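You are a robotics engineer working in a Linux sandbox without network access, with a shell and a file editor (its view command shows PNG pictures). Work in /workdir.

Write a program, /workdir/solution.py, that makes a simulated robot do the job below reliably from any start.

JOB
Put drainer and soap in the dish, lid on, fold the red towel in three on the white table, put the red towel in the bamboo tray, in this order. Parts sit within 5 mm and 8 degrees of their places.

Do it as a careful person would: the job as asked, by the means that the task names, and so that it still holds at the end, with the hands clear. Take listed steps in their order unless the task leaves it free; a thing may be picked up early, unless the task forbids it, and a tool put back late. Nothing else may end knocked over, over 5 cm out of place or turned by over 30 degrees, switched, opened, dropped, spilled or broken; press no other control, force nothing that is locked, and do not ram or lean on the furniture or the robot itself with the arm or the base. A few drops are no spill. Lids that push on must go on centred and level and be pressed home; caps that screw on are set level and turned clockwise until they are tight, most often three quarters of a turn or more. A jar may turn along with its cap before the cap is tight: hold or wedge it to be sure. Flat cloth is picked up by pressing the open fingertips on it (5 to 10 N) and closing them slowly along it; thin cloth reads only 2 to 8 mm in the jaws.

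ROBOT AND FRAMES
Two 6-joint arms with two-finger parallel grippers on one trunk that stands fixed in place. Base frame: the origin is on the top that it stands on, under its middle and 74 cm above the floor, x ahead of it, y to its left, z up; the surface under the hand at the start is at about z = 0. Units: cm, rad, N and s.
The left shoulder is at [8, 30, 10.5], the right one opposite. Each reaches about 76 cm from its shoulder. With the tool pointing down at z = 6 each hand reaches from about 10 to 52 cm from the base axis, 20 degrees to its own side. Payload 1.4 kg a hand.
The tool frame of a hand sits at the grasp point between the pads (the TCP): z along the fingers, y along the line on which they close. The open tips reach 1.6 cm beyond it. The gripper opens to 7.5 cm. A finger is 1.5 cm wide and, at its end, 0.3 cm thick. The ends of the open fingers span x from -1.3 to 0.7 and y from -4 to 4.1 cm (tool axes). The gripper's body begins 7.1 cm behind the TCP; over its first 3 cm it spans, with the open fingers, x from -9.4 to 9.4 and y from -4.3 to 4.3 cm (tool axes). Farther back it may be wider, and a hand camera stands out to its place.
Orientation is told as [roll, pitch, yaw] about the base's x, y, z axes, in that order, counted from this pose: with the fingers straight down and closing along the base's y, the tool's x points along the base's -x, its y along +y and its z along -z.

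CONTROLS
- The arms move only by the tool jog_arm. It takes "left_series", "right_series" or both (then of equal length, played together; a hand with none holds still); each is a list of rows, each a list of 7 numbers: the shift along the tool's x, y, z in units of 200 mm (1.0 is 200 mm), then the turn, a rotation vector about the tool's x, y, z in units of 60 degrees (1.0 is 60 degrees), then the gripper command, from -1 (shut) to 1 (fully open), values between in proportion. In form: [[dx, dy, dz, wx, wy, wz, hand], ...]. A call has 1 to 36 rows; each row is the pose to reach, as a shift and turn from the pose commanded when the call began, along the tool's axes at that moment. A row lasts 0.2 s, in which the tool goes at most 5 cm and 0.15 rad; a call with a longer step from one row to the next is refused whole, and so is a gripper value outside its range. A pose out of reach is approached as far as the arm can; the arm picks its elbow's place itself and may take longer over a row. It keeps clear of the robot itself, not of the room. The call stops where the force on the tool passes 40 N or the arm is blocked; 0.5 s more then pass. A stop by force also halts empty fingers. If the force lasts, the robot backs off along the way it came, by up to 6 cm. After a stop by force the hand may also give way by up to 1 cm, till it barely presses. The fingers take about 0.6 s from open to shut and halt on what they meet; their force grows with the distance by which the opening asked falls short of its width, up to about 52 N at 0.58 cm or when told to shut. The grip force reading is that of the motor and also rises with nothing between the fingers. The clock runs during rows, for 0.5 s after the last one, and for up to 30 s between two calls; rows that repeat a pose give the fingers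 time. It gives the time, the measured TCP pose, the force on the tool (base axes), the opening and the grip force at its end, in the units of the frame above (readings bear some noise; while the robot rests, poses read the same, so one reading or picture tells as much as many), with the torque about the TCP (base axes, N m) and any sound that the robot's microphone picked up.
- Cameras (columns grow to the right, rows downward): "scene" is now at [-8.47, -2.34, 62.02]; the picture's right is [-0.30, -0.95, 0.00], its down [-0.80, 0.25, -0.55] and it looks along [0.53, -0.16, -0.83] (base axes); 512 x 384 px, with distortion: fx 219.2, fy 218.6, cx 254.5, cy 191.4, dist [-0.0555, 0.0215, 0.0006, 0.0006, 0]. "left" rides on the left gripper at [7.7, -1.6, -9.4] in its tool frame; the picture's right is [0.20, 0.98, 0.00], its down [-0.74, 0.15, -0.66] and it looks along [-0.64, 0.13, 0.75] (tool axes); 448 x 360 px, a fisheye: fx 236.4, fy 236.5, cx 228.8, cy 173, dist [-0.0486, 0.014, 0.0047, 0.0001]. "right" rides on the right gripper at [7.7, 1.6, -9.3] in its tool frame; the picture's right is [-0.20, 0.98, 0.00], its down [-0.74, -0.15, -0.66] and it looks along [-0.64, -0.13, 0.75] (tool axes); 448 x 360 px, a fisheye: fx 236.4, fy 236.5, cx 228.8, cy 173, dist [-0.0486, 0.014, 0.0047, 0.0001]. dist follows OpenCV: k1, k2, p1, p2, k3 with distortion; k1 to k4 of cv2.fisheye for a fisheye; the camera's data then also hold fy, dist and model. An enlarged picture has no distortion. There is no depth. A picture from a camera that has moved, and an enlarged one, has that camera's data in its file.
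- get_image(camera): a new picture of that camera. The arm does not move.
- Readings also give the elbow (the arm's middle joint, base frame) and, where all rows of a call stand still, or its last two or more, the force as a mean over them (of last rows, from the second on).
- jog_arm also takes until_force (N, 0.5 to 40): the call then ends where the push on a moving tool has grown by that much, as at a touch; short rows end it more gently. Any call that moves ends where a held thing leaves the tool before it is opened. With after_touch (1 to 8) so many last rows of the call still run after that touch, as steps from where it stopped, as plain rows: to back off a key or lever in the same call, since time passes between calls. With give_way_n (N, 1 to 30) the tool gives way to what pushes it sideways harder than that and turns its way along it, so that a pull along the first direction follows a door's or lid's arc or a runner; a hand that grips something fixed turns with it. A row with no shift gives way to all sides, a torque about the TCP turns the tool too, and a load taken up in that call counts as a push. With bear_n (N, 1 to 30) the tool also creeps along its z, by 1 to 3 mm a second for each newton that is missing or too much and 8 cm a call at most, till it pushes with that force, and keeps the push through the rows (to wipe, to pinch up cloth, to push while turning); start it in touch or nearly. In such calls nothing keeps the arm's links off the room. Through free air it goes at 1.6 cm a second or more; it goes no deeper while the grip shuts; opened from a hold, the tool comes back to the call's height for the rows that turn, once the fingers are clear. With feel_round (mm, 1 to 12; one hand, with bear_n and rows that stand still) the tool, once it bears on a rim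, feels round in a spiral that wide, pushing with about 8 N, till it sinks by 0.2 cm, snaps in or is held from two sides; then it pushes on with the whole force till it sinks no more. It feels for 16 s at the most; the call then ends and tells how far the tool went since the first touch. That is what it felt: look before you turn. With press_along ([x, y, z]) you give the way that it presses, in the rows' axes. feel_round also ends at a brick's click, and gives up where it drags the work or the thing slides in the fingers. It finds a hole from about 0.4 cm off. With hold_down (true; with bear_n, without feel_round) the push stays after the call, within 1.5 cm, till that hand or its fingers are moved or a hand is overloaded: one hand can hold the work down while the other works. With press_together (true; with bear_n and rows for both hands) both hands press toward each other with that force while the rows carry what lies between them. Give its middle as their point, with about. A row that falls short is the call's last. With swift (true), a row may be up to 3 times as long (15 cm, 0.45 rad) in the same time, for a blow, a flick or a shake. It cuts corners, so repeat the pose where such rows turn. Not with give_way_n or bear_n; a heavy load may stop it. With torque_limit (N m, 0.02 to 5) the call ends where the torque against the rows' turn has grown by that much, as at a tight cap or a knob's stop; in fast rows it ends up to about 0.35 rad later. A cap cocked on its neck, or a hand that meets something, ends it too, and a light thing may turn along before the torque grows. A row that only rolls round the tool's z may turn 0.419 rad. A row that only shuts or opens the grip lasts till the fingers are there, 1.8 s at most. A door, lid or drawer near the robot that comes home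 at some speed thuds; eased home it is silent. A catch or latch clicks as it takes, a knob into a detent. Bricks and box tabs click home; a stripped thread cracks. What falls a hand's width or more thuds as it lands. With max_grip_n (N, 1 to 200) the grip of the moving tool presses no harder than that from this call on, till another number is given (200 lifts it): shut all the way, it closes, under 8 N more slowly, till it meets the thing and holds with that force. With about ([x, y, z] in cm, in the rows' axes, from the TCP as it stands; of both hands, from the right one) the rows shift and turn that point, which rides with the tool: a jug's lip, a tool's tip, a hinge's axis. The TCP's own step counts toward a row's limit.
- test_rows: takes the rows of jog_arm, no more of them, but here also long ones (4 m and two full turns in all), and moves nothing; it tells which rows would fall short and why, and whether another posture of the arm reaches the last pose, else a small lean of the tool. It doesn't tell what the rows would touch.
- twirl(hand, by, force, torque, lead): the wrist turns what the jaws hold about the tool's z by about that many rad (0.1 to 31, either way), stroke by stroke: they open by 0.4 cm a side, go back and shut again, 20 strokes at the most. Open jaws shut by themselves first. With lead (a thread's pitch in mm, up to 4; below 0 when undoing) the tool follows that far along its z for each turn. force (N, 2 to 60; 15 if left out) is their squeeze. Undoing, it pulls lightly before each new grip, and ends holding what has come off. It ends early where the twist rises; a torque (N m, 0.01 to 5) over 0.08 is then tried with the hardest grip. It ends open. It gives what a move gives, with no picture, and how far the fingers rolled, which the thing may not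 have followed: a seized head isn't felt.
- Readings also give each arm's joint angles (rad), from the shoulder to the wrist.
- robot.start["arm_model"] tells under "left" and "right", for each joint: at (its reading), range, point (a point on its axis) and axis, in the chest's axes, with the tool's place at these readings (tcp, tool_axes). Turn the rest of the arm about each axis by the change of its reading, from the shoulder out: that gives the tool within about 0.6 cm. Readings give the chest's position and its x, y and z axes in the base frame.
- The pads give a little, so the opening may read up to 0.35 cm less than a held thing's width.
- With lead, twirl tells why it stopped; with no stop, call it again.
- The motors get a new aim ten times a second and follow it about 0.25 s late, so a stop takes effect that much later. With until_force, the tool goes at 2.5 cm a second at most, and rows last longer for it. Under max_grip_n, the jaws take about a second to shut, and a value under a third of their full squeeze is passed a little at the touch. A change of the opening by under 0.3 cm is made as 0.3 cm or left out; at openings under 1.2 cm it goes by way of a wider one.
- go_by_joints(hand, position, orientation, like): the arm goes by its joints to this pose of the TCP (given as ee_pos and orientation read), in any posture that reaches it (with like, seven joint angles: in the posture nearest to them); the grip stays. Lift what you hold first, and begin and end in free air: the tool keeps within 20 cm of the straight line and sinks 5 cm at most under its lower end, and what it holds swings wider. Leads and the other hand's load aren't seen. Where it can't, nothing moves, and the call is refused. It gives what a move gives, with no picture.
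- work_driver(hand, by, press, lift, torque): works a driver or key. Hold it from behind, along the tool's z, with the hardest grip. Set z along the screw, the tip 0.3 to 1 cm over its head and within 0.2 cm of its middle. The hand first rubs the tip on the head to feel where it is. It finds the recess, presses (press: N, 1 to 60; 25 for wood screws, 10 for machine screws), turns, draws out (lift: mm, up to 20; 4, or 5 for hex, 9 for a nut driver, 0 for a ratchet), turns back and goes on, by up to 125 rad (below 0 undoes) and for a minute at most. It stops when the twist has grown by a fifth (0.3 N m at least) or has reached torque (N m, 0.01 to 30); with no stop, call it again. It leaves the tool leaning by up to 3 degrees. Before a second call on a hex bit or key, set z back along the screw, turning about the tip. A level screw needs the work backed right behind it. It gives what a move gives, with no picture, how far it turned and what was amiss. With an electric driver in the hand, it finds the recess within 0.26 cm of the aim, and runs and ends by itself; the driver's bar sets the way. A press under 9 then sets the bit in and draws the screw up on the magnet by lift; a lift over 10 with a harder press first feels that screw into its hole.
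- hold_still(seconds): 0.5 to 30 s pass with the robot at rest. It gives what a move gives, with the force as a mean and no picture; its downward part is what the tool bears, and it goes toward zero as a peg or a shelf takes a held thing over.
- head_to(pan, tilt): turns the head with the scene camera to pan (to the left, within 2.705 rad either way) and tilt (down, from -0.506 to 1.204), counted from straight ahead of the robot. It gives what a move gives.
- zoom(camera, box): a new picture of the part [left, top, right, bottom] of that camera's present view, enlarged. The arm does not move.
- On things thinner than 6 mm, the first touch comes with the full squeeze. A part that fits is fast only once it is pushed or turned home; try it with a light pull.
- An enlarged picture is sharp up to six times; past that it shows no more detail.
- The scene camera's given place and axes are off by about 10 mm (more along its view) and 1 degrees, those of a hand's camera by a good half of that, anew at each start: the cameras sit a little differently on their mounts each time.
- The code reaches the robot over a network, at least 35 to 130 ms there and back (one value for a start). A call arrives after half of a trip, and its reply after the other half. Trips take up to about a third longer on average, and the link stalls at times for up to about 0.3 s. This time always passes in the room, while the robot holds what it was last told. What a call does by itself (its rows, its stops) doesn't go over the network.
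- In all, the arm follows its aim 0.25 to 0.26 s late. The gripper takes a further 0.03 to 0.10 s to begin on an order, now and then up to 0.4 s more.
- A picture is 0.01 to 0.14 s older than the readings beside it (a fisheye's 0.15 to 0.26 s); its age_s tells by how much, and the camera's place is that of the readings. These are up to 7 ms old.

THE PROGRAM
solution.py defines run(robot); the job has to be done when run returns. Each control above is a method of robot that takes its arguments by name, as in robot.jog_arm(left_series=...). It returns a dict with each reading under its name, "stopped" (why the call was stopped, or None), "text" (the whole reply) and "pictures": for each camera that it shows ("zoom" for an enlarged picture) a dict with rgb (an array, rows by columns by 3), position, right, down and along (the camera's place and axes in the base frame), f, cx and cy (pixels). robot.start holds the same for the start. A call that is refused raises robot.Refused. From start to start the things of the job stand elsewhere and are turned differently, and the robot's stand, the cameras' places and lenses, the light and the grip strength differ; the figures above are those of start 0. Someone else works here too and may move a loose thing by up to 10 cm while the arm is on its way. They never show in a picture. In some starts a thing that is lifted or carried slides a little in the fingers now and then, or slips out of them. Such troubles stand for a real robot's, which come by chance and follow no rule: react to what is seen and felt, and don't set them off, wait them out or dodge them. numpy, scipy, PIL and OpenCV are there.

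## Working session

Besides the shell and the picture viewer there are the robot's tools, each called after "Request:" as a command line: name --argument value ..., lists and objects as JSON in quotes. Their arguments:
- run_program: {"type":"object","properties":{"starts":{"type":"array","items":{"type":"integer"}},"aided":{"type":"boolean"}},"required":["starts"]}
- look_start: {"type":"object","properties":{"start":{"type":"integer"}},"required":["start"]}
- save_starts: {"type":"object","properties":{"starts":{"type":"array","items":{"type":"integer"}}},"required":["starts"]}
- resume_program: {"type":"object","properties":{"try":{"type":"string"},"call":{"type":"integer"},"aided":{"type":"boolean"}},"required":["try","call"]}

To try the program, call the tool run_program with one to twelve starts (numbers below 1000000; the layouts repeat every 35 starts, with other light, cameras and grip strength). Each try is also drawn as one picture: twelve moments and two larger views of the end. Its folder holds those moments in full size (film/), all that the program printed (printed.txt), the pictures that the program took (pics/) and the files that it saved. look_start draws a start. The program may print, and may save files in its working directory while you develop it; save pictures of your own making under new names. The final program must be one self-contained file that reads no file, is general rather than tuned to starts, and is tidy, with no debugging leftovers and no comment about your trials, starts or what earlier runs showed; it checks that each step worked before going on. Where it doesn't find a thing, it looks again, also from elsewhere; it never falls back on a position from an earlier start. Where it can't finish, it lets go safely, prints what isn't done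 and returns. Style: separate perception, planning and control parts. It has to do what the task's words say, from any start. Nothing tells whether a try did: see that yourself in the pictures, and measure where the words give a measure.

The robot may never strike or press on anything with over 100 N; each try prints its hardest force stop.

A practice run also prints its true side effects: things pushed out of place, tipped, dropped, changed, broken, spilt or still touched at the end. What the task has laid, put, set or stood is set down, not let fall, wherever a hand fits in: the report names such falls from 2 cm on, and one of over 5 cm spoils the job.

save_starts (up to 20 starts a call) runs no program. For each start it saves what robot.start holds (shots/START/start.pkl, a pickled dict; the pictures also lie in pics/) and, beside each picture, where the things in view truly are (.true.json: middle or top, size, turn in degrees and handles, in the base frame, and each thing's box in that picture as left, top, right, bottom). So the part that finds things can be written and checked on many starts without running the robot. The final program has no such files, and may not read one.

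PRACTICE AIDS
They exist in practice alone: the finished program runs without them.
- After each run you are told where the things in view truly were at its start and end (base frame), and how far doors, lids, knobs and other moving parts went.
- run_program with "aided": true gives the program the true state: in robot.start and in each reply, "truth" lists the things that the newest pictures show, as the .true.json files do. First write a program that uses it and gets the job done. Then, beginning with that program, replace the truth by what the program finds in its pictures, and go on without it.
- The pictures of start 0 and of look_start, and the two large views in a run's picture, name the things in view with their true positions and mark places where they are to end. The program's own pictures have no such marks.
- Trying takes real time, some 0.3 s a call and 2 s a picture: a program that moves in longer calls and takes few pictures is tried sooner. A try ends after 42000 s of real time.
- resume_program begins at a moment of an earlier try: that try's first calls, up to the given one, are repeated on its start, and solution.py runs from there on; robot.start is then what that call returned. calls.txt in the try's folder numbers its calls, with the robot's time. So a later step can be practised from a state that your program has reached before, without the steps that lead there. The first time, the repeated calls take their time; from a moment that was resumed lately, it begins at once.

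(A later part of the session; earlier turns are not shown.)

```bash
cd /workdir && cat dev/spy.py dev/lib.py dev/fake.py dev/mk.sh dev/t13.py dev/t9.py dev/tile.py; ls runs | tail -30; ls runs/017*/ | head -40
```

```text
import os, pickle, time
class Spy:
    """dev only: logs every call."""
    def __init__(s, robot):
        s._r = robot; s.start = robot.start; s.Refused = robot.Refused; s.log = []; s.last = robot.start; s.t0 = time.time(); s.t = robot.start['time']
        s.out = open('out.txt', 'w'); s.truths = {t['name']: t for t in robot.start.get('truth', [])}
        global SPY; SPY = s
    def __getattr__(s, name):
        f = getattr(s._r, name)
        def g(**kw):
            r = f(**kw); s.last = r; s.t = r.get('time', s.t)
            for t in r.get('truth', []): s.truths[t['name']] = t
            s.log.append((len(s.log) + 1, name, kw, r))
            odd = [l for l in r['text'].split('\n') if 'out of reach' in l]
            if r.get('stopped') or odd: note('!', name, (r.get('stopped') or '')[:110], odd or '')
            return r
        return g
    def save(s): pickle.dump((s.start, s.log), open('log.pkl', 'wb'))
    def truth(s, key): return next((t for n, t in s.truths.items() if key in n), None)
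SPY = None
def _fmt(a):
    if isinstance(a, np.ndarray): return str(np.round(a, 2).tolist()).replace(' ', '')
    if isinstance(a, (float, np.floating)): return '%.2f' % a
    if isinstance(a, dict): return '{' + ','.join(f'{k}:{_fmt(v)}' for k, v in a.items()) + '}'
    if isinstance(a, (list, tuple)): return '[' + ','.join(_fmt(v) for v in a) + ']'
    return str(a)
def note(*a):
    if SPY is None: print(*map(_fmt, a)); return
    print(len(SPY.log), '%.0fs/%.0f' % (SPY.t, time.time() - SPY.t0), *map(_fmt, a), file=SPY.out, flush=True)
def start_number(): return int(os.getcwd().split('start')[-1].split('_')[0])
def guarded(f):
    def run(robot):
        import traceback
        robot = Spy(robot)
        try: f(robot)
        except Exception as e: note('CRASH' if not isinstance(e, Failed) else 'FAILED', traceback.format_exc()[-700:])
        finally: robot.save()
    return run
import glob,pickle,json,sys,os
sys.path.insert(0,'/workdir/dev')
for _f in sorted(glob.glob('/workdir/dev/src/*.py')): exec(compile(open(_f).read(),_f,'exec'))
from tile import tile
np.set_printoptions(precision=2,suppress=True,linewidth=170)
def note(*a): pass
def shot(n):
    s=pickle.load(open(f'/workdir/shots/{n}/start.pkl','rb')); s['truth']=json.load(open(f'/workdir/shots/{n}/pics/000_scene.true.json'))['things']; return s
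def rpose(r,h): return np.array(r[h+'_ee_pos']),Rotation.from_euler('xyz',r[h+'_orientation']).as_matrix()@DOWN
def bgr(v): return np.ascontiguousarray(v.rgb[...,::-1])
def dots(im,P,c=(0,255,255),r=1):
    for p in np.reshape(P,(-1,2)):
        if np.all(np.abs(p)<5000): cv2.circle(im,tuple((p*16).astype(int).tolist()),int(r*16),c,-1,cv2.LINE_AA,4)
def poly(im,P,c=(0,255,255),closed=True): cv2.polylines(im,[(np.clip(P,-3000,3000)*16).astype(np.int32)],closed,c,1,cv2.LINE_AA,4)
def label(im,t): cv2.putText(im,str(t),(3,14),0,0.5,(0,0,0),3); cv2.putText(im,str(t),(3,14),0,0.5,(0,255,255),1); return im
def show(ims,cols,w=None): cv2.imwrite('/workdir/dev/t.png',tile(ims,cols,w))
def runlog(d): return pickle.load(open(f'/workdir/runs/{d}/log.pkl','rb'))
def find(T,key): return next((t for t in T if key in t['name'] and 'inside' not in t['name']),None)
def keep_fit(*a): pass
"""kinematic stand-in for the robot, to catch slips in the code before a real try"""
import pickle,sys,os,numpy as np,copy,time
src=open('/workdir/solution.py').read(); G={'__name__':'sol'}; exec(compile(src,'solution.py','exec'),G); globals().update({k:v for k,v in G.items() if not k.startswith('__')})
import json
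class Fake:
    class Refused(Exception): pass
    def __init__(s,n):
        s.start=pickle.load(open(f'/workdir/shots/{n}/start.pkl','rb')); s.start['truth']=json.load(open(f'/workdir/shots/{n}/pics/000_scene.true.json'))['things']; s.r=dict(s.start); s.r['stopped']=None; s.r['text']=''
    def pose(s,h): return np.array(s.r[h+'_ee_pos']),Rotation.from_euler('xyz',s.r[h+'_orientation']).as_matrix()@DOWN
    def jog_arm(s,**kw):
        s.r=dict(s.r); n=0; Q={}
        for h in HANDS:
            rows=kw.get(h+'_series')
            if not rows: continue
            p0,R0=s.pose(h); assert len(rows)<=36; n=len(rows); Q[h]=[]; last=np.zeros(7)
            for k,row in enumerate(np.array(rows)):
                assert np.linalg.norm(row[:3]-last[:3])*20<5.001; last=row
                p=p0+R0@row[:3]*20; R=R0@rotation_matrix(row[3:6]*np.pi/3); q=inverse(h,p,R); Q[h].append(q)
                if joint_room(q)<-0.03: print('SHORT',h,k,p.round(1),q.round(2))
            if 'bear_n' in kw: p=at_height(p,0.7)
            s.r[h+'_ee_pos']=p.tolist(); s.r[h+'_orientation']=Rotation.from_matrix(R@DOWN).as_euler('xyz').tolist(); s.r[h+'_joint angles']=np.insert(inverse(h,p,R),2,0).tolist(); s.r[h+'_width']=max((row[6]+1)*3.75,0.4)
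        S=[arm_spheres(h,np.array(Q.get(h,[np.delete(s.r[h+'_joint angles'],2)]*n))) for h in HANDS]; g=[sphere_gap(*S).min(),own_gap(S[0]).min(),own_gap(S[1]).min()]
        if min(g)<1: print('GAP',np.round(g,1),'at',s.r['time'])
        s.r['time']+=0.2*n+0.5; return s.r
    def head_to(s,**kw): return s.r
    def get_image(s,camera):
        p=dict(s.start['pictures'][camera])
        if camera!='scene':
            p0=np.array(s.start[camera+'_ee_pos']); R0=Rotation.from_euler('xyz',s.start[camera+'_orientation']).as_matrix()@DOWN; p1,R1=s.pose(camera); M=R1@R0.T
            p['position']=p1+M@(np.array(p['position'])-p0)
            for k in ('right','down','along'): p[k]=M@np.array(p[k])
        return dict(pictures={camera:p},text='',stopped=None)
    def zoom(s,camera,box): return dict(pictures={'zoom':s.start['pictures'][camera]},text='',stopped=None)
if __name__=='__main__':
    n=int(sys.argv[1]); d=f'/tmp/fake_start{n}'; os.makedirs(d,exist_ok=True); os.chdir(d); f=Fake(n%35)
    if len(sys.argv)>2: exec(sys.argv[2])
    G['run'](f); print(open('out.txt').read())
#!/bin/bash
cd /workdir; cat dev/src/*.py dev/spy.py $(for x in "$@"; do echo dev/exp/$x.py; done) > solution.py && python3 -m py_compile solution.py
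exec(open('/workdir/dev/lib.py').read())
import time
def true_scene(n):
    st=shot(n); T=st['truth']; t=find(T,'table'); sc=Scene(standing(t['top'][:2],np.radians(t['yaw'])))
    for sh in (TRAY,DISH,DRAINER,SOAP,LID):
        t=find(T,{'soap':'soap bar'}.get(sh.name,sh.name)); sc.poses[sh]=standing(t['centre'][:2],np.radians(t['yaw']+(90 if sh is TRAY else 0)))
    v=View.of(st['pictures']['scene']); v.rgb=balanced(v.rgb,white_point(v.rgb)); sc.cloth=cloth_points(v,sc.table); return sc
if __name__=='__main__':
  for n in range(35):
    sc=true_scene(n); line=f'{n} cloth {len(sc.cloth)}'; t0=time.time()
    for sh in (DRAINER,SOAP,LID):
        line+=f' | {sh.name[:3]}'
        for k in range(3):
            tr=plan_transfer(sh,sc)
            if tr is None: line+=' NONE'; break
            line+=f' {tr.hand[0].upper()} t{np.arccos(-tr.grip[1][2,2]):.2f} w{tr.width}'+('' if tr.into_dish else f' via{tr.goal[0][:2].round()}'); sc.poses[sh]=tr.goal
            if tr.into_dish: break
        sc.poses[sh]=sc.seat(sh)
    print(line,f'{time.time()-t0:.1f}s',flush=True)
exec(open('/workdir/dev/lib.py').read())
def load008(s):
    st,log=runlog(f'008_start{s}'); P=[(e[1],e[3]['pictures']) for e in log if 'pictures' in e[3] and e[3]['pictures']]
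    whole=View.of(P[0][1]['scene']); w=white_point(whole.rgb); whole.rgb=balanced(whole.rgb,w); Z=[]
    for _,p in P[1:]:
        v=View.of(p['zoom']); v.rgb=balanced(v.rgb,w); Z.append(v)
    c=scene_correction(whole,{'right':Z[0],'left':Z[1]}); w2=whole.moved(c)
    Z=[replace(v,position=w2.position,axes=w2.axes@whole.axes.T@v.axes) for v in Z]
    return w2,Z,log[3][3]['truth'],c
def tpose(T,shape):
    t=find(T,{'soap':'soap bar'}.get(shape.name,shape.name))
    return None if t is None else standing(t['centre'][:2],np.radians(t['yaw']+(90 if shape is TRAY else 0)))
def u8(v): return np.ascontiguousarray((np.clip(v.rgb,0,1)*255).astype(np.uint8)[...,::-1])
if __name__=='__main__':
    ims=[]; E={}
    for s in range(12):
        whole,Z,T,c=load008(s); line=f'{s} {[len(find_holes(Z[i],PLATE_HOLES*[1,2*i-1,1])) for i in (0,1)]}'
        for shape in (DISH,DRAINER,SOAP,LID,TRAY):
            p0=tpose(T,shape)
            if p0 is None: continue
            v=max(Z[2:],key=lambda v:v.matrix[0,0]*v.sees(placed(shape.points,p0)).all()-np.linalg.norm(v.project(p0[0])-[256,192]))
            p,ag,vis=fit_outline(v,shape,p0); e=np.array([*(p[0]-p0[0])[:2],np.degrees(wrap(yaw_of(p)-yaw_of(p0)))]); E.setdefault(shape.name,[]).append(e)
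            line+=f' | {shape.name[:3]} {e[0]:.2f} {e[1]:.2f} {e[2]:.1f} {ag:.2f}'
            if s in (0,1,3,5):
                im=u8(v); px=v.project(placed(outline(v,shape,p),p)); dots(im,px,(0,0,255),1); c0=px.mean(0).astype(int); r=int(np.ptp(px,axis=0).max()/2+12); im=cv2.getRectSubPix(im,(2*r,2*r),tuple(map(float,c0))); ims.append(cv2.resize(im,(380,380),interpolation=cv2.INTER_CUBIC))
        print(line)
    for k,e in E.items(): print(k,np.mean(e,0),np.std(e,0))
    show(ims,5,380)
import sys,cv2,numpy as np
def tile(ims,cols,w=None):
    if w: ims=[cv2.resize(i,(w,int(i.shape[0]*w/i.shape[1])),interpolation=cv2.INTER_AREA if w<i.shape[1] else cv2.INTER_CUBIC) for i in ims]
    H=max(i.shape[0] for i in ims); W=max(i.shape[1] for i in ims)
    rows=(len(ims)+cols-1)//cols
    out=np.zeros((rows*H,cols*W,3),np.uint8)
    for k,i in enumerate(ims):
        out[k//cols*H:k//cols*H+i.shape[0],k%cols*W:k%cols*W+i.shape[1]]=i
    return out
if __name__=='__main__':
    cols=int(sys.argv[1]); w=int(sys.argv[2])
    ims=[]
    for f in sys.argv[3:]:
        i=cv2.imread(f); cv2.putText(i,f.split('/')[-1][:-4],(3,14),0,0.5,(0,0,0),3); cv2.putText(i,f.split('/')[-1][:-4],(3,14),0,0.5,(0,255,255),1); ims.append(i)
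    cv2.imwrite('/workdir/dev/t.png',tile(ims,cols,w or None))
015_start302
015_start337
015_start372
015_start407
015_start57
015_start92
016_start127
016_start162
016_start197
016_start22
016_start232
016_start267
016_start302
016_start337
016_start372
016_start407
016_start57
016_start92
017_start127
017_start162
017_start197
017_start22
017_start232
017_start267
017_start302
017_start337
017_start372
017_start407
017_start57
017_start92
runs/017_start127/:
007_p0a_right.png
008_p0a_left.png
011_p0b_right.png
012_p0b_left.png
015_hang0.png
018_r0_left.png
019_r0_right.png
022_flat0.png
028_p1a_left.png
029_p1a_right.png
032_p1b_left.png
033_p1b_right.png
calls.txt
film
film.png
log.pkl
out.txt
pics
printed.txt
solution.py

runs/017_start162/:
007_p0a_right.png
008_p0a_left.png
011_p0b_right.png
012_p0b_left.png
015_hang0.png
018_r0_left.png
019_r0_right.png
022_flat0.png
028_p1a_left.png
029_p1a_right.png
032_p1b_left.png
033_p1b_right.png
035_hang1.png
037_z0.png
041_d1_right.png
043_e1_right.png
045_o1_right.png
```

```bash
cd /workdir && cat dev/exp/oldplan.py dev/exp/c2.py dev/exp/c3.py dev/exp/e10.py
```

```text
def swings(hand, point, rot):
    """Orientations near the wanted one: turned about the vertical, then leant along and across the arm."""
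    spin, lean, cant = [grid.ravel() for grid in np.meshgrid(np.arange(-1.5, 1.6, 0.25), np.arange(-0.48, 1.7, 0.12),
                                                             [-0.4, 0.0, 0.4])]
    arm = turn_about(2, bearing(hand, point))
    return arm @ turn_about(1, -lean) @ turn_about(0, cant) @ arm.T @ turn_about(2, spin) @ rot


def steer_old(hand, start, points, wanted, weights):
    """Orientations along a path that keep the arm in reach and clear, turn smoothly and stay near the wanted ones."""
    def apart(first, second):
        return 2 * np.arccos(np.clip(np.abs(first @ second.T), 0, 1))

    layers, last, total = [], Rotation.from_matrix(start).as_quat()[None], np.zeros(1)
    for point, rot, weight in zip(points, wanted, weights):
        options = swings(hand, point, rot)
        joints = inverse(hand, point, options)
        keep = joint_room(joints) > 0.06
        options, spheres = options[keep], arm_spheres(hand, joints[keep])
        keep = (own_gap(spheres) > 1.5) & ((spheres[0][:, 9:-4, 2] - spheres[1][9:-4]).min(-1) > 1.0)
        if not keep.any():
            return None
        quats = Rotation.from_matrix(options[keep]).as_quat()
        through = total + apart(quats, last) ** 2
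        total = through.min(1) + weight * apart(quats, Rotation.from_matrix(rot).as_quat()[None])[:, 0] ** 2
        layers.append((options[keep], through.argmin(1)))
        last = quats
    pick, chosen = total.argmin(), []
    for options, came_from in reversed(layers):
        chosen.append(options[pick])
        pick = came_from[pick]
    return list(zip(points, reversed(chosen)))


def look(robot,tag,X=(35,3,0),w=200):
    v=robot.get_image(camera='scene')['pictures']['scene'] if not hasattr(look,'v') else look.v; look.v=v
    d=np.array(X)-v['position']; cx=v['cx']+v['f']*(d@v['right'])/(d@v['along']); cy=v['cy']+v['f']*(d@v['down'])/(d@v['along'])
    cx=np.clip(cx,w/2+.01,511.9-w/2); cy=np.clip(cy,w*3/8+.01,383.9-w*3/8)
    r=robot.zoom(camera='scene',box=[float(cx-w/2),float(cy-w*3/8),float(cx+w/2),float(cy+w*3/8)])
    cv2.imwrite(f'{len(robot.log):03d}_{tag}.png',r['pictures']['zoom']['rgb'][...,::-1]); return corners(robot,tag)
def hcam(robot,h,tag):
    r=robot.get_image(camera=h); cv2.imwrite(f'{len(robot.log):03d}_{tag}_{h}.png',r['pictures'][h]['rgb'][...,::-1])
def corners(robot,tag):
    t=robot.truth('towel'); note(tag,t['own_corners'],t['lies_open'],t['top_z']); return np.array(t['own_corners'])
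def state(a,h,tag): note(tag,h,a.pose(h)[0],'err',a.pose(h)[0]-a.aim[h][0],'F',a.reading[h+'_wrist_force'],'w',a.width(h),a.reading[h+'_gripper_force'])
TIPO=np.array([0.1,0,1.6])
def tcp(tip,R): return np.asarray(tip,float)-R@TIPO
def tip_of(pose): return pose[0]+pose[1]@TIPO
def pinch_pose(h,xy,close,prefer):
    best=None
    for yaw in (close+np.pi/2,close-np.pi/2):
        for t in np.arange(-0.9,0.91,0.05):
            R=tool_axes(yaw,t); q=inverse(h,tcp([[*xy,-1.7],[*xy,4]],R),R[None].repeat(2,0))
            if joint_room(q).min()>0.06 and own_gap(arm_spheres(h,q,4.5)).min()>1.5:
                cost=abs(t)+0.3*abs(wrap(yaw-prefer))
                if best is None or cost<best[0]: best=(cost,R,yaw,t)
    return best[1:]
def carry(a,pts,Rend,wend=3.,opening=None,**kw):
    paths={}
    for h,P in pts.items():
        R0=a.aim[h][1]; n=len(P); W=[blend((P[0],R0),(P[0],Rend[h]),(k+1)/n)[1] for k in range(n)]
        paths[h]=steer_old(h,R0,P,W,[0.03]*(n-1)+[wend])
        if paths[h] is None: raise Failed(f'no path {h} {P.round(0).tolist()}')
        if opening is not None: paths[h]=[(*p,opening) for p in paths[h]]
    return a.follow(paths,**kw)
def spot(v,C,inward,turn):
    # turn=+1: the held edge lies to the left of the bisector
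    a=direction(inward+turn*np.pi/4); b=direction(inward-turn*np.pi/4); d=direction(inward)
    kind,w,u,t=v
    if kind=='A': return C+(u+w/2)*a+t*b,heading(a)
    if kind=='B': return C+(u+w/2)*b+t*a,heading(b)
    if kind=='C': return C+(u+w/2)*d,heading(d)
    if kind=='D': return C+u*d,heading(a-b)
def pinch(robot,a,eyes,cor,v,depth=1.9,tag='pinch',tries=3,exact=True):
    w=v[1]; Rs={}; cor=dict(cor); todo=list(cor)
    for attempt in range(tries):
        spec={h:spot(v,*cor[h]) for h in todo}
        for h,(xy,close) in spec.items():
            Rs[h],yaw,t=pinch_pose(h,xy,close,azp(h,xy)); note(h,'pinch',xy,'yaw',yaw,'tilt',t)
        if attempt==0: carry(a,{h:resample([a.aim[h][0],tcp([*spec[h][0],7],Rs[h])],[8]) for h in spec},Rs,opening=w)
        if exact:
            a.settle({h:(tcp([*spec[h][0],2.5],Rs[h]),Rs[h],w) for h in spec})
            for h in todo:
                tip,inw,sc=find_corner(eyes.look(h),*cor[h][:2])
                if sc>0.75: cor[h]=(tip,inw,cor[h][2])
                spec[h]=spot(v,*cor[h]); Rs[h]=pinch_pose(h,*spec[h],azp(h,spec[h][0]))[0]
        goal={h:spec[h][0].copy() for h in todo}; redo=list(todo)
        for k in range(3):
            a.follow({h:[(*a.overshoot(h,(tcp([*goal[h],z],Rs[h]),Rs[h]))[:2],w) for z in (1.5,1.5)]+[(a.overshoot(h,(tcp([*goal[h],1.5],Rs[h]),Rs[h]))[0]-[0,0,1.2+depth],Rs[h],w)] for h in redo},shift=1.2) if k==0 else a.follow({h:[(a.aim[h][0]+[0,0,depth+2.0],Rs[h]),(a.aim[h][0]+[*err[h],depth+2.0],Rs[h]),(a.aim[h][0]+[*err[h],0],Rs[h])] for h in redo},shift=1.5)
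            if not exact: break
            err={}
            for h in redo:
                t=tip_of(a.pose(h)); view=eyes.look(h); tip,inw,sc=find_corner(view,*cor[h][:2],height=t[2],reach=1.6); err[h]=spot(v,tip,inw,cor[h][2])[0]-t[:2]
                note(h,'pressed z',t[2],'Fz',a.reading[h+'_wrist_force'][2],'err',err[h],'sc',sc)
                if sc<0.6: err[h]*=0
                else: cor[h]=(tip,inw,cor[h][2])
            redo=[h for h in redo if np.linalg.norm(err[h])>0.4]
            if not redo: break
        for h in todo: hcam(robot,h,tag+'a'*(attempt+1))
        a.set_jaws(spec,0); ws={h:a.width(h) for h in spec}
        carry(a,{h:resample([a.aim[h][0],a.aim[h][0]+[0,0,depth+3.2]],[2]) for h in spec},Rs)
        for h in spec: note(h,'shut',ws[h],'lift',a.width(h),a.reading[h+'_gripper_force']); hcam(robot,h,tag+'b'*(attempt+1))
        todo=[h for h in todo if a.width(h)<0.15]
        if not todo: return Rs,{h:spot(v,*cor[h])[0] for h in cor}
        C=corners(robot,'missed')[:,:2]
        for h in todo: cor[h]=(min(C,key=lambda c:np.linalg.norm(c-cor[h][0])),*cor[h][1:])
    raise Failed('no pinch')
def azp(h,xy): return bearing(h,xy)*0.5
def park(a,hs=HANDS):
    a.follow({h:[forward(h,q) for q in np.linspace(inverse(h,*a.aim[h]),[0.,0.0,1.5,1.0,np.pi/2,0],8)[1:]] for h in hs})
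def release(robot,a,hs,away,tag,w=3.):
    a.set_jaws(hs,w)
    for h in hs: hcam(robot,h,tag)
    carry(a,{h:resample([a.aim[h][0],a.aim[h][0]+at_height(away,3),a.aim[h][0]+at_height(away,9)],[1,2]) for h in hs},{h:a.aim[h][1] for h in hs},wend=0.03)
    park(a,hs)
def two(yc,half,xz,counts,a): return {h:resample([a.aim[h][0]]+[[x,yc+SIDE[h]*half,z] for x,z in xz],counts) for h in HANDS}
def begin(robot):
    a=Arms(robot); eyes=Eyes(a); a.call('head_to',pan=0,tilt=0.95)
    a.go({h:(np.array([30,24.*SIDE[h],12]),tool_axes(-SIDE[h]*0.6,0.0)) for h in HANDS})
    for h in HANDS: eyes.look(h); note(h,eyes.mounts[h])
    return a,eyes
def flatten(robot,a,eyes,yc):
    C=corners(robot,'start')[:,:2]
    e=unit(C[2]-C[3]); n=normal(e); n*=np.sign(n[1])
    pinch(robot,a,eyes,{'right':(C[3],heading(e+n),-1),'left':(C[2],heading(-e+n*0.7),1)},('C',4.0,0.9,0),tag='p0')
    carry(a,two(yc,12.5,[(38,20),(58,47)],[8,8],a),{h:tool_axes(-SIDE[h]*0.3,1.4,-SIDE[h]*0.3) for h in HANDS},wend=0.1,shift=3)
    look(robot,'hang0',(58,yc,27),260)
    carry(a,two(yc,12.5,[(48,39),(19,10),(17,3)],[3,9,2],a),{h:tool_axes(-SIDE[h]*1.0,0.2) for h in HANDS},wend=0.1,shift=4)
    release(robot,a,HANDS,np.array([0.,0]),'r0')
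    return look(robot,'flat0')
def edge_corners(A):
    A=sorted(A,key=lambda p:-p[1]); e=unit(A[1]-A[0]); b=normal(e); b*=-np.sign(b[0])
    return {'left':(A[0],heading(e+b),1),'right':(A[1],heading(-e+b),-1)},b
def resumed(robot):
    a=Arms(robot); eyes=Eyes(a); a.set_jaws(HANDS,OPEN)
    for h in HANDS: eyes.look(h); note(h,eyes.mounts[h])
    return a,eyes
def let_go(robot,a,out,mode,w,tag):
    # out: hand -> outward unit vector
    R={h:a.aim[h][1] for h in out}; P={h:a.aim[h][0] for h in out}
    def at(h,d,z): return (tcp(at_height(tip_of(a.aim[h])[:2]+out[h]*d,z),R[h]),R[h])
    if mode=='press':
        a.go({h:at(h,0,-0.3) for h in out},shift=1.0); a.follow({h:[(*a.aim[h],w+0.6)] for h in out})
        a.follow({h:[at(h,0,3),at(h,0,8)] for h in out},shift=2.5)
    elif mode=='sweep':
        a.go({h:at(h,0,0.9) for h in out},shift=1.0); a.follow({h:[(*a.aim[h],1.6)] for h in out})
        for h in out: state(a,h,'open'); hcam(robot,h,tag)
        a.follow({h:[at(h,4,1.1),at(h,5,4),at(h,5,8)] for h in out},shift=1.2)
    else:
        a.set_jaws(out,w); a.follow({h:[at(h,1,4),at(h,1,8)] for h in out},shift=2.5)
    for h in out: hcam(robot,h,tag)
    park(a,list(out))
def pinch2(robot,a,eyes,cor,v,depth=1.9,tag='pinch',servo=True):
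    w=v[1]; Rs={}; cor=dict(cor); todo=list(cor); at={}
    for attempt in range(3):
        spec={h:spot(v,*cor[h]) for h in todo}
        for h,(xy,close) in spec.items():
            Rs[h],yaw,t=pinch_pose(h,xy,close,azp(h,xy)); note(h,'pinch',xy,'yaw',yaw,'tilt',t)
        if attempt==0: carry(a,{h:resample([a.aim[h][0],tcp([*spec[h][0],7],Rs[h])],[8]) for h in spec},Rs,opening=w)
        if servo:
            a.settle({h:(tcp([*spec[h][0],2.2],Rs[h]),Rs[h],w) for h in spec})
            for h in todo:
                tip,inw,sc=find_corner(eyes.look(h),*cor[h][:2]); note(h,'seen',tip-cor[h][0],inw-cor[h][1],sc)
                if sc>0.75: cor[h]=(tip,inw,cor[h][2])
                spec[h]=spot(v,*cor[h]); Rs[h]=pinch_pose(h,*spec[h],azp(h,spec[h][0]))[0]
        press(a,{h:spec[h][0] for h in todo},Rs,w,depth)
        for h in todo: hcam(robot,h,tag+'a'*(attempt+1)); at[h]=tip_of(a.pose(h)); note(h,'pressed',at[h]-[*spec[h][0],0],a.reading[h+'_wrist_force'])
        a.set_jaws(spec,0); ws={h:a.width(h) for h in spec}
        carry(a,{h:resample([a.aim[h][0],a.aim[h][0]+[0,0,depth+3.2]],[2]) for h in spec},Rs)
        for h in spec: note(h,'shut',ws[h],'lift',a.width(h),a.reading[h+'_gripper_force']); hcam(robot,h,tag+'b'*(attempt+1))
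        todo=[h for h in todo if a.width(h)<0.15]
        if not todo: return Rs,at
        C=corners(robot,'missed')[:,:2]
        for h in todo: cor[h]=(min(C,key=lambda c:np.linalg.norm(c-cor[h][0])),*cor[h][1:])
    raise Failed('no pinch')
def press(a,xy,Rs,w,depth):
    P={}
    for h in xy:
        p,R=a.overshoot(h,(tcp([*(xy[h]-0.3*direction(bearing(h,xy[h]))),1.5],Rs[h]),Rs[h])); P[h]=[(p,R,w),(p,R,w),(p-[0,0,1.2+depth],R,w)]
    a.follow(P,shift=1.2)
def tips_path(a,pts,Rend,wend,**kw):
    # like carry, but the points are those of the fingertips
    paths={}
    for h,P in pts.items():
        R0=a.aim[h][1]; n=len(P); W=[blend((P[0],R0),(P[0],Rend[h]),(k+1)/n)[1] for k in range(n)]
        path=steer_old(h,R0,P+[0,0,1.],W,[0.03]*(n-1)+[wend])
        if path is None: raise Failed(f'no path {h} {P.round(0).tolist()}')
        paths[h]=[(tcp(p,R),R) for p,(_,R) in zip(P,path)]
    return a.follow(paths,**kw)
def twot(yc,half,xz,counts,a): return {h:resample([tip_of(a.aim[h])]+[[x,yc+SIDE[h]*half,z] for x,z in xz],counts) for h in HANDS}
def framed(a,o,n,half,xz,counts): return {h:resample([tip_of(a.aim[h])]+[[*(o+n*x+normal(n)*SIDE[h]*half),z] for x,z in xz],counts) for h in HANDS}
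def open_ahead(a,hs,n,w):
    P={}
    for h in hs:
        p,R=a.aim[h]; y=R[:,1]*np.sign(R[:2,1]@n); P[h]=[(p+y*w/2*f,R,w) for f in (0.1,0.45,0.8,1,1)]
    a.follow(P)
def rise(a,hs,d,z=9): tips_path(a,{h:resample([tip_of(a.aim[h]),tip_of(a.aim[h])+[*d,4],at_height(tip_of(a.aim[h])[:2]+d,z+3)],[2,1]) for h in hs},{h:a.aim[h][1] for h in hs},0.03,shift=2.5)
def level(R): return tool_axes(heading(-R[:,0]))
def ridge(a,pts,Rend,end=(0.02,1,1),mid=(0.01,0.6,0.3),share=None,**kw):
    paths={}; others=None
    for h,P in pts.items():
        R0=level(a.aim[h][1]); n=len(P); sh=np.linspace(0,1,n+1)[1:] if share is None else share; W=[blend((P[0],R0),(P[0],Rend[h]),s)[1] for s in sh]
        paths[h]=steer(h,a.aim[h][1],P,W,[mid]*(n-1)+[end],others)
        if paths[h] is None: raise Failed(f'no path {h} {P.round(0).tolist()}')
        others=[arm_spheres(h,inverse(h,*p)) for p in paths[h]]
        note(h,'ridge z',np.array([p[1][2,0] for p in paths[h]]).round(1),'pitch',np.array([p[1][2,1] for p in paths[h]]).round(1))
    return a.follow(paths,**kw)
def lower(R,out,angle): return rotation_matrix(angle*at_height(normal(out),0))@R
def zfold(robot,a,Rs,yc,v,rel,x0=31.):
    kind,w,u,t=v; lip=u+w; half=15-t-0.2; Lf=45.3-lip; o=np.array([x0,yc]); n=np.array([1.,0])
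    ridge(a,framed(a,o,n,half,[(11,20),(-6,Lf+4)],[4,7]),Rs,shift=3,ease=True)
    look(robot,'hang1',(x0,yc,22),300)
    ridge(a,framed(a,o,n,half,[(-4,Lf+1),(4,Lf-3.5),(10,Lf-6)],[2,4,3]),Rs,shift=2.5,ease=True)
    C=look(robot,'z0',(x0,yc,5),200)[:,:2]; B=sorted(C[2:],key=lambda c:-c[1]); o=np.mean(B,0); n=normal(unit(B[1]-B[0])); note('bottom',o,heading(n))
    Rs={h:turn_about(2,heading(n))@Rs[h] for h in HANDS}
    ridge(a,framed(a,o,n,half,[(15.5,Lf-12.8)],[5]),Rs,shift=2.5,ease=True)
    top=14.6-lip
    ridge(a,framed(a,o,n,half,[(11.5,Lf-14.5),(-2.5,top+2)],[2,6]),Rs,shift=2.5,ease=True)
    mode,pitch=rel; z=2.6; Re={h:lower(Rs[h],n,pitch) for h in HANDS}; r=top+0.3; last=np.arccos((z-1.2)/r)
    ridge(a,framed(a,o,n,half,[(r*np.sin(t),1.2+r*np.cos(t)) for t in np.linspace(0.2,last,6)],[1]*6),Re,end=(5,5,5),shift=2,ease=True)
    hcam(robot,'right','d1')
    if mode=='press': a.go({h:(a.aim[h][0]-[0,0,3.2],a.aim[h][1]) for h in HANDS},shift=1.0); hcam(robot,'right','e1'); note('F',[a.reading[h+'_wrist_force'][2] for h in HANDS],[tip_of(a.pose(h))[2] for h in HANDS])
    open_ahead(a,HANDS,n,w+0.6 if mode=='press' else 5.0); hcam(robot,'right','o1'); rise(a,HANDS,n*0.0); hcam(robot,'right','u1')
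    park(a); return look(robot,'fold',X=(*(o+n*7),0),w=120)[:,:2]
def to_tray(robot,a,C,kk,relz=3.0):
    h='left'; L=np.array(sorted(C,key=lambda c:-c[1])); end=L[:2].mean(0); ax=unit(end-L[2:].mean(0)); end=end+ax*max(0,((L[:2]-end)@ax).max())
    w,out,tilt=kk; inset=w/2-out
    g=end-ax*inset+[0.8,0]; R0=tool_axes(heading(ax)-np.pi/2); R=lower(R0,ax,tilt)
    carry(a,{h:resample([a.aim[h][0],tcp([*g,6],R)],[8])},{h:R},opening=w)
    press(a,{h:g},{h:R},w,1.7); hcam(robot,h,'ka'); note('F',a.reading[h+'_wrist_force'][2],tip_of(a.pose(h))[2]); a.set_jaws([h],0); w0=a.width(h)
    a.shift(h,np.array([0,0,6.]),shift=2); note('carry grip',w0,a.width(h),a.reading['left_gripper_force']); hcam(robot,h,'kb')
    tray=next(t for n,t in SPY.truths.items() if 'tray' in n and 'inside' not in n); c=np.array(tray['centre'][:2]); d=direction(np.radians(tray['yaw']%180+90))
    Rt=turn_about(2,heading(d)-heading(ax))@R0; lip=w-out; free=30-lip; tail=c-d*15; p=tip_of(a.aim[h])
    ridge(a,{h:resample([p,[*(g-ax*6),18],[*(g-ax*8),free+7],[*(tail+d*2),free+7]],[3,4,8])},{h:Rt},share=[0]*7+list(np.linspace(0.125,1,8)),shift=3,ease=True); look(robot,'khang',(*tail,15),170)
    ridge(a,{h:resample([tip_of(a.aim[h]),[*(tail+d*2),free+2],[*(tail+d*8),free-3],[*(tail+d*(free-2)),7],[*(tail+d*(free-.3)),relz+0.6]],[2,3,8,2])},{h:Rt},end=(0.5,5,5),shift=2.5,ease=True)
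    hcam(robot,h,'kc')
    open_ahead(a,[h],d,6.0)
    rise(a,[h],d*0.5); carry(a,{h:resample([a.aim[h][0],[*(c+d*6),20]],[4])},{h:tool_axes(heading(-d),0.6)},opening=OPEN); hcam(robot,h,'top')
    a.follow({h:[forward(h,q) for q in np.linspace(inverse(h,*a.aim[h]),PARKED,8)[1:]]}); look(robot,'end',X=(*c,0),w=110)
@guarded
def run(robot):
    k=start_number()//35%12; yc=3.
    v,rel=[(('B',4.5,1.0,1.6),('press',0.0)),(('B',4.5,1.0,1.6),('press',0.1)),(('B',4.8,-1.0,1.6),('air',0.0)),(('B',5.5,-1.0,1.6),('air',-0.4))][k%4]; kk=[(6.0,1.3,0.17),(6.0,1.3,0.33),(7.0,1.5,0.22)][k//4]; note('variant',v,rel,kk)
    a,eyes=begin(robot)
    C=corners(robot,'start')[:,:2]
    e=unit(C[2]-C[3]); n=normal(e); n*=np.sign(n[1])
    pinch2(robot,a,eyes,{'right':(C[3],heading(e+n),-1),'left':(C[2],heading(-e+n*0.7),1)},('C',4.5,1.6,0),tag='p0',servo=False)
    carry(a,two(yc,11.5,[(38,20),(56,47)],[6,7],a),{h:tool_axes(-SIDE[h]*0.3,1.4,-SIDE[h]*0.3) for h in HANDS},wend=0.1,shift=3.5,ease=True)
    look(robot,'hang0',(56,yc,25),200)
    carry(a,two(yc,11.5,[(52,41),(42,36),(15,15),(22,4)],[2,3,8,3],a),{h:tool_axes(-SIDE[h]*1.0,0.2) for h in HANDS},wend=0.1,shift=4,ease=True)
    release(robot,a,HANDS,np.array([0.,0]),'r0',w=5)
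    C=look(robot,'flat0')[:,:2]
    cor,b=edge_corners(C[:2])
    global BIAS; BIAS=0.09 if v[2]<0 else 0.0
    Rs,xy=pinch2(robot,a,eyes,cor,v,tag='p1'); note('spacing',np.linalg.norm(xy['left']-xy['right']))
    turn=turn_about(2,-heading(-b)); Rs={h:turn@level(Rs[h]) for h in HANDS}
    C=zfold(robot,a,Rs,yc,v,rel)
    to_tray(robot,a,C,kk)
BIAS=0.0
def pinch_pose(h,xy,close,prefer):
    best=None
    for yaw in (close+np.pi/2,close-np.pi/2):
        for t in np.arange(-0.9,0.91,0.05):
            R=lower(tool_axes(yaw,t),-direction(close),BIAS); q=inverse(h,tcp([[*xy,-1.7],[*xy,3]],R),R[None].repeat(2,0))
            if joint_room(q).min()>0.06 and own_gap(arm_spheres(h,q,4.5)).min()>1.5:
                cost=abs(t)+0.3*abs(wrap(yaw-prefer))
                if best is None or cost<best[0]: best=(cost,R,yaw,t)
    return best[1:]
```

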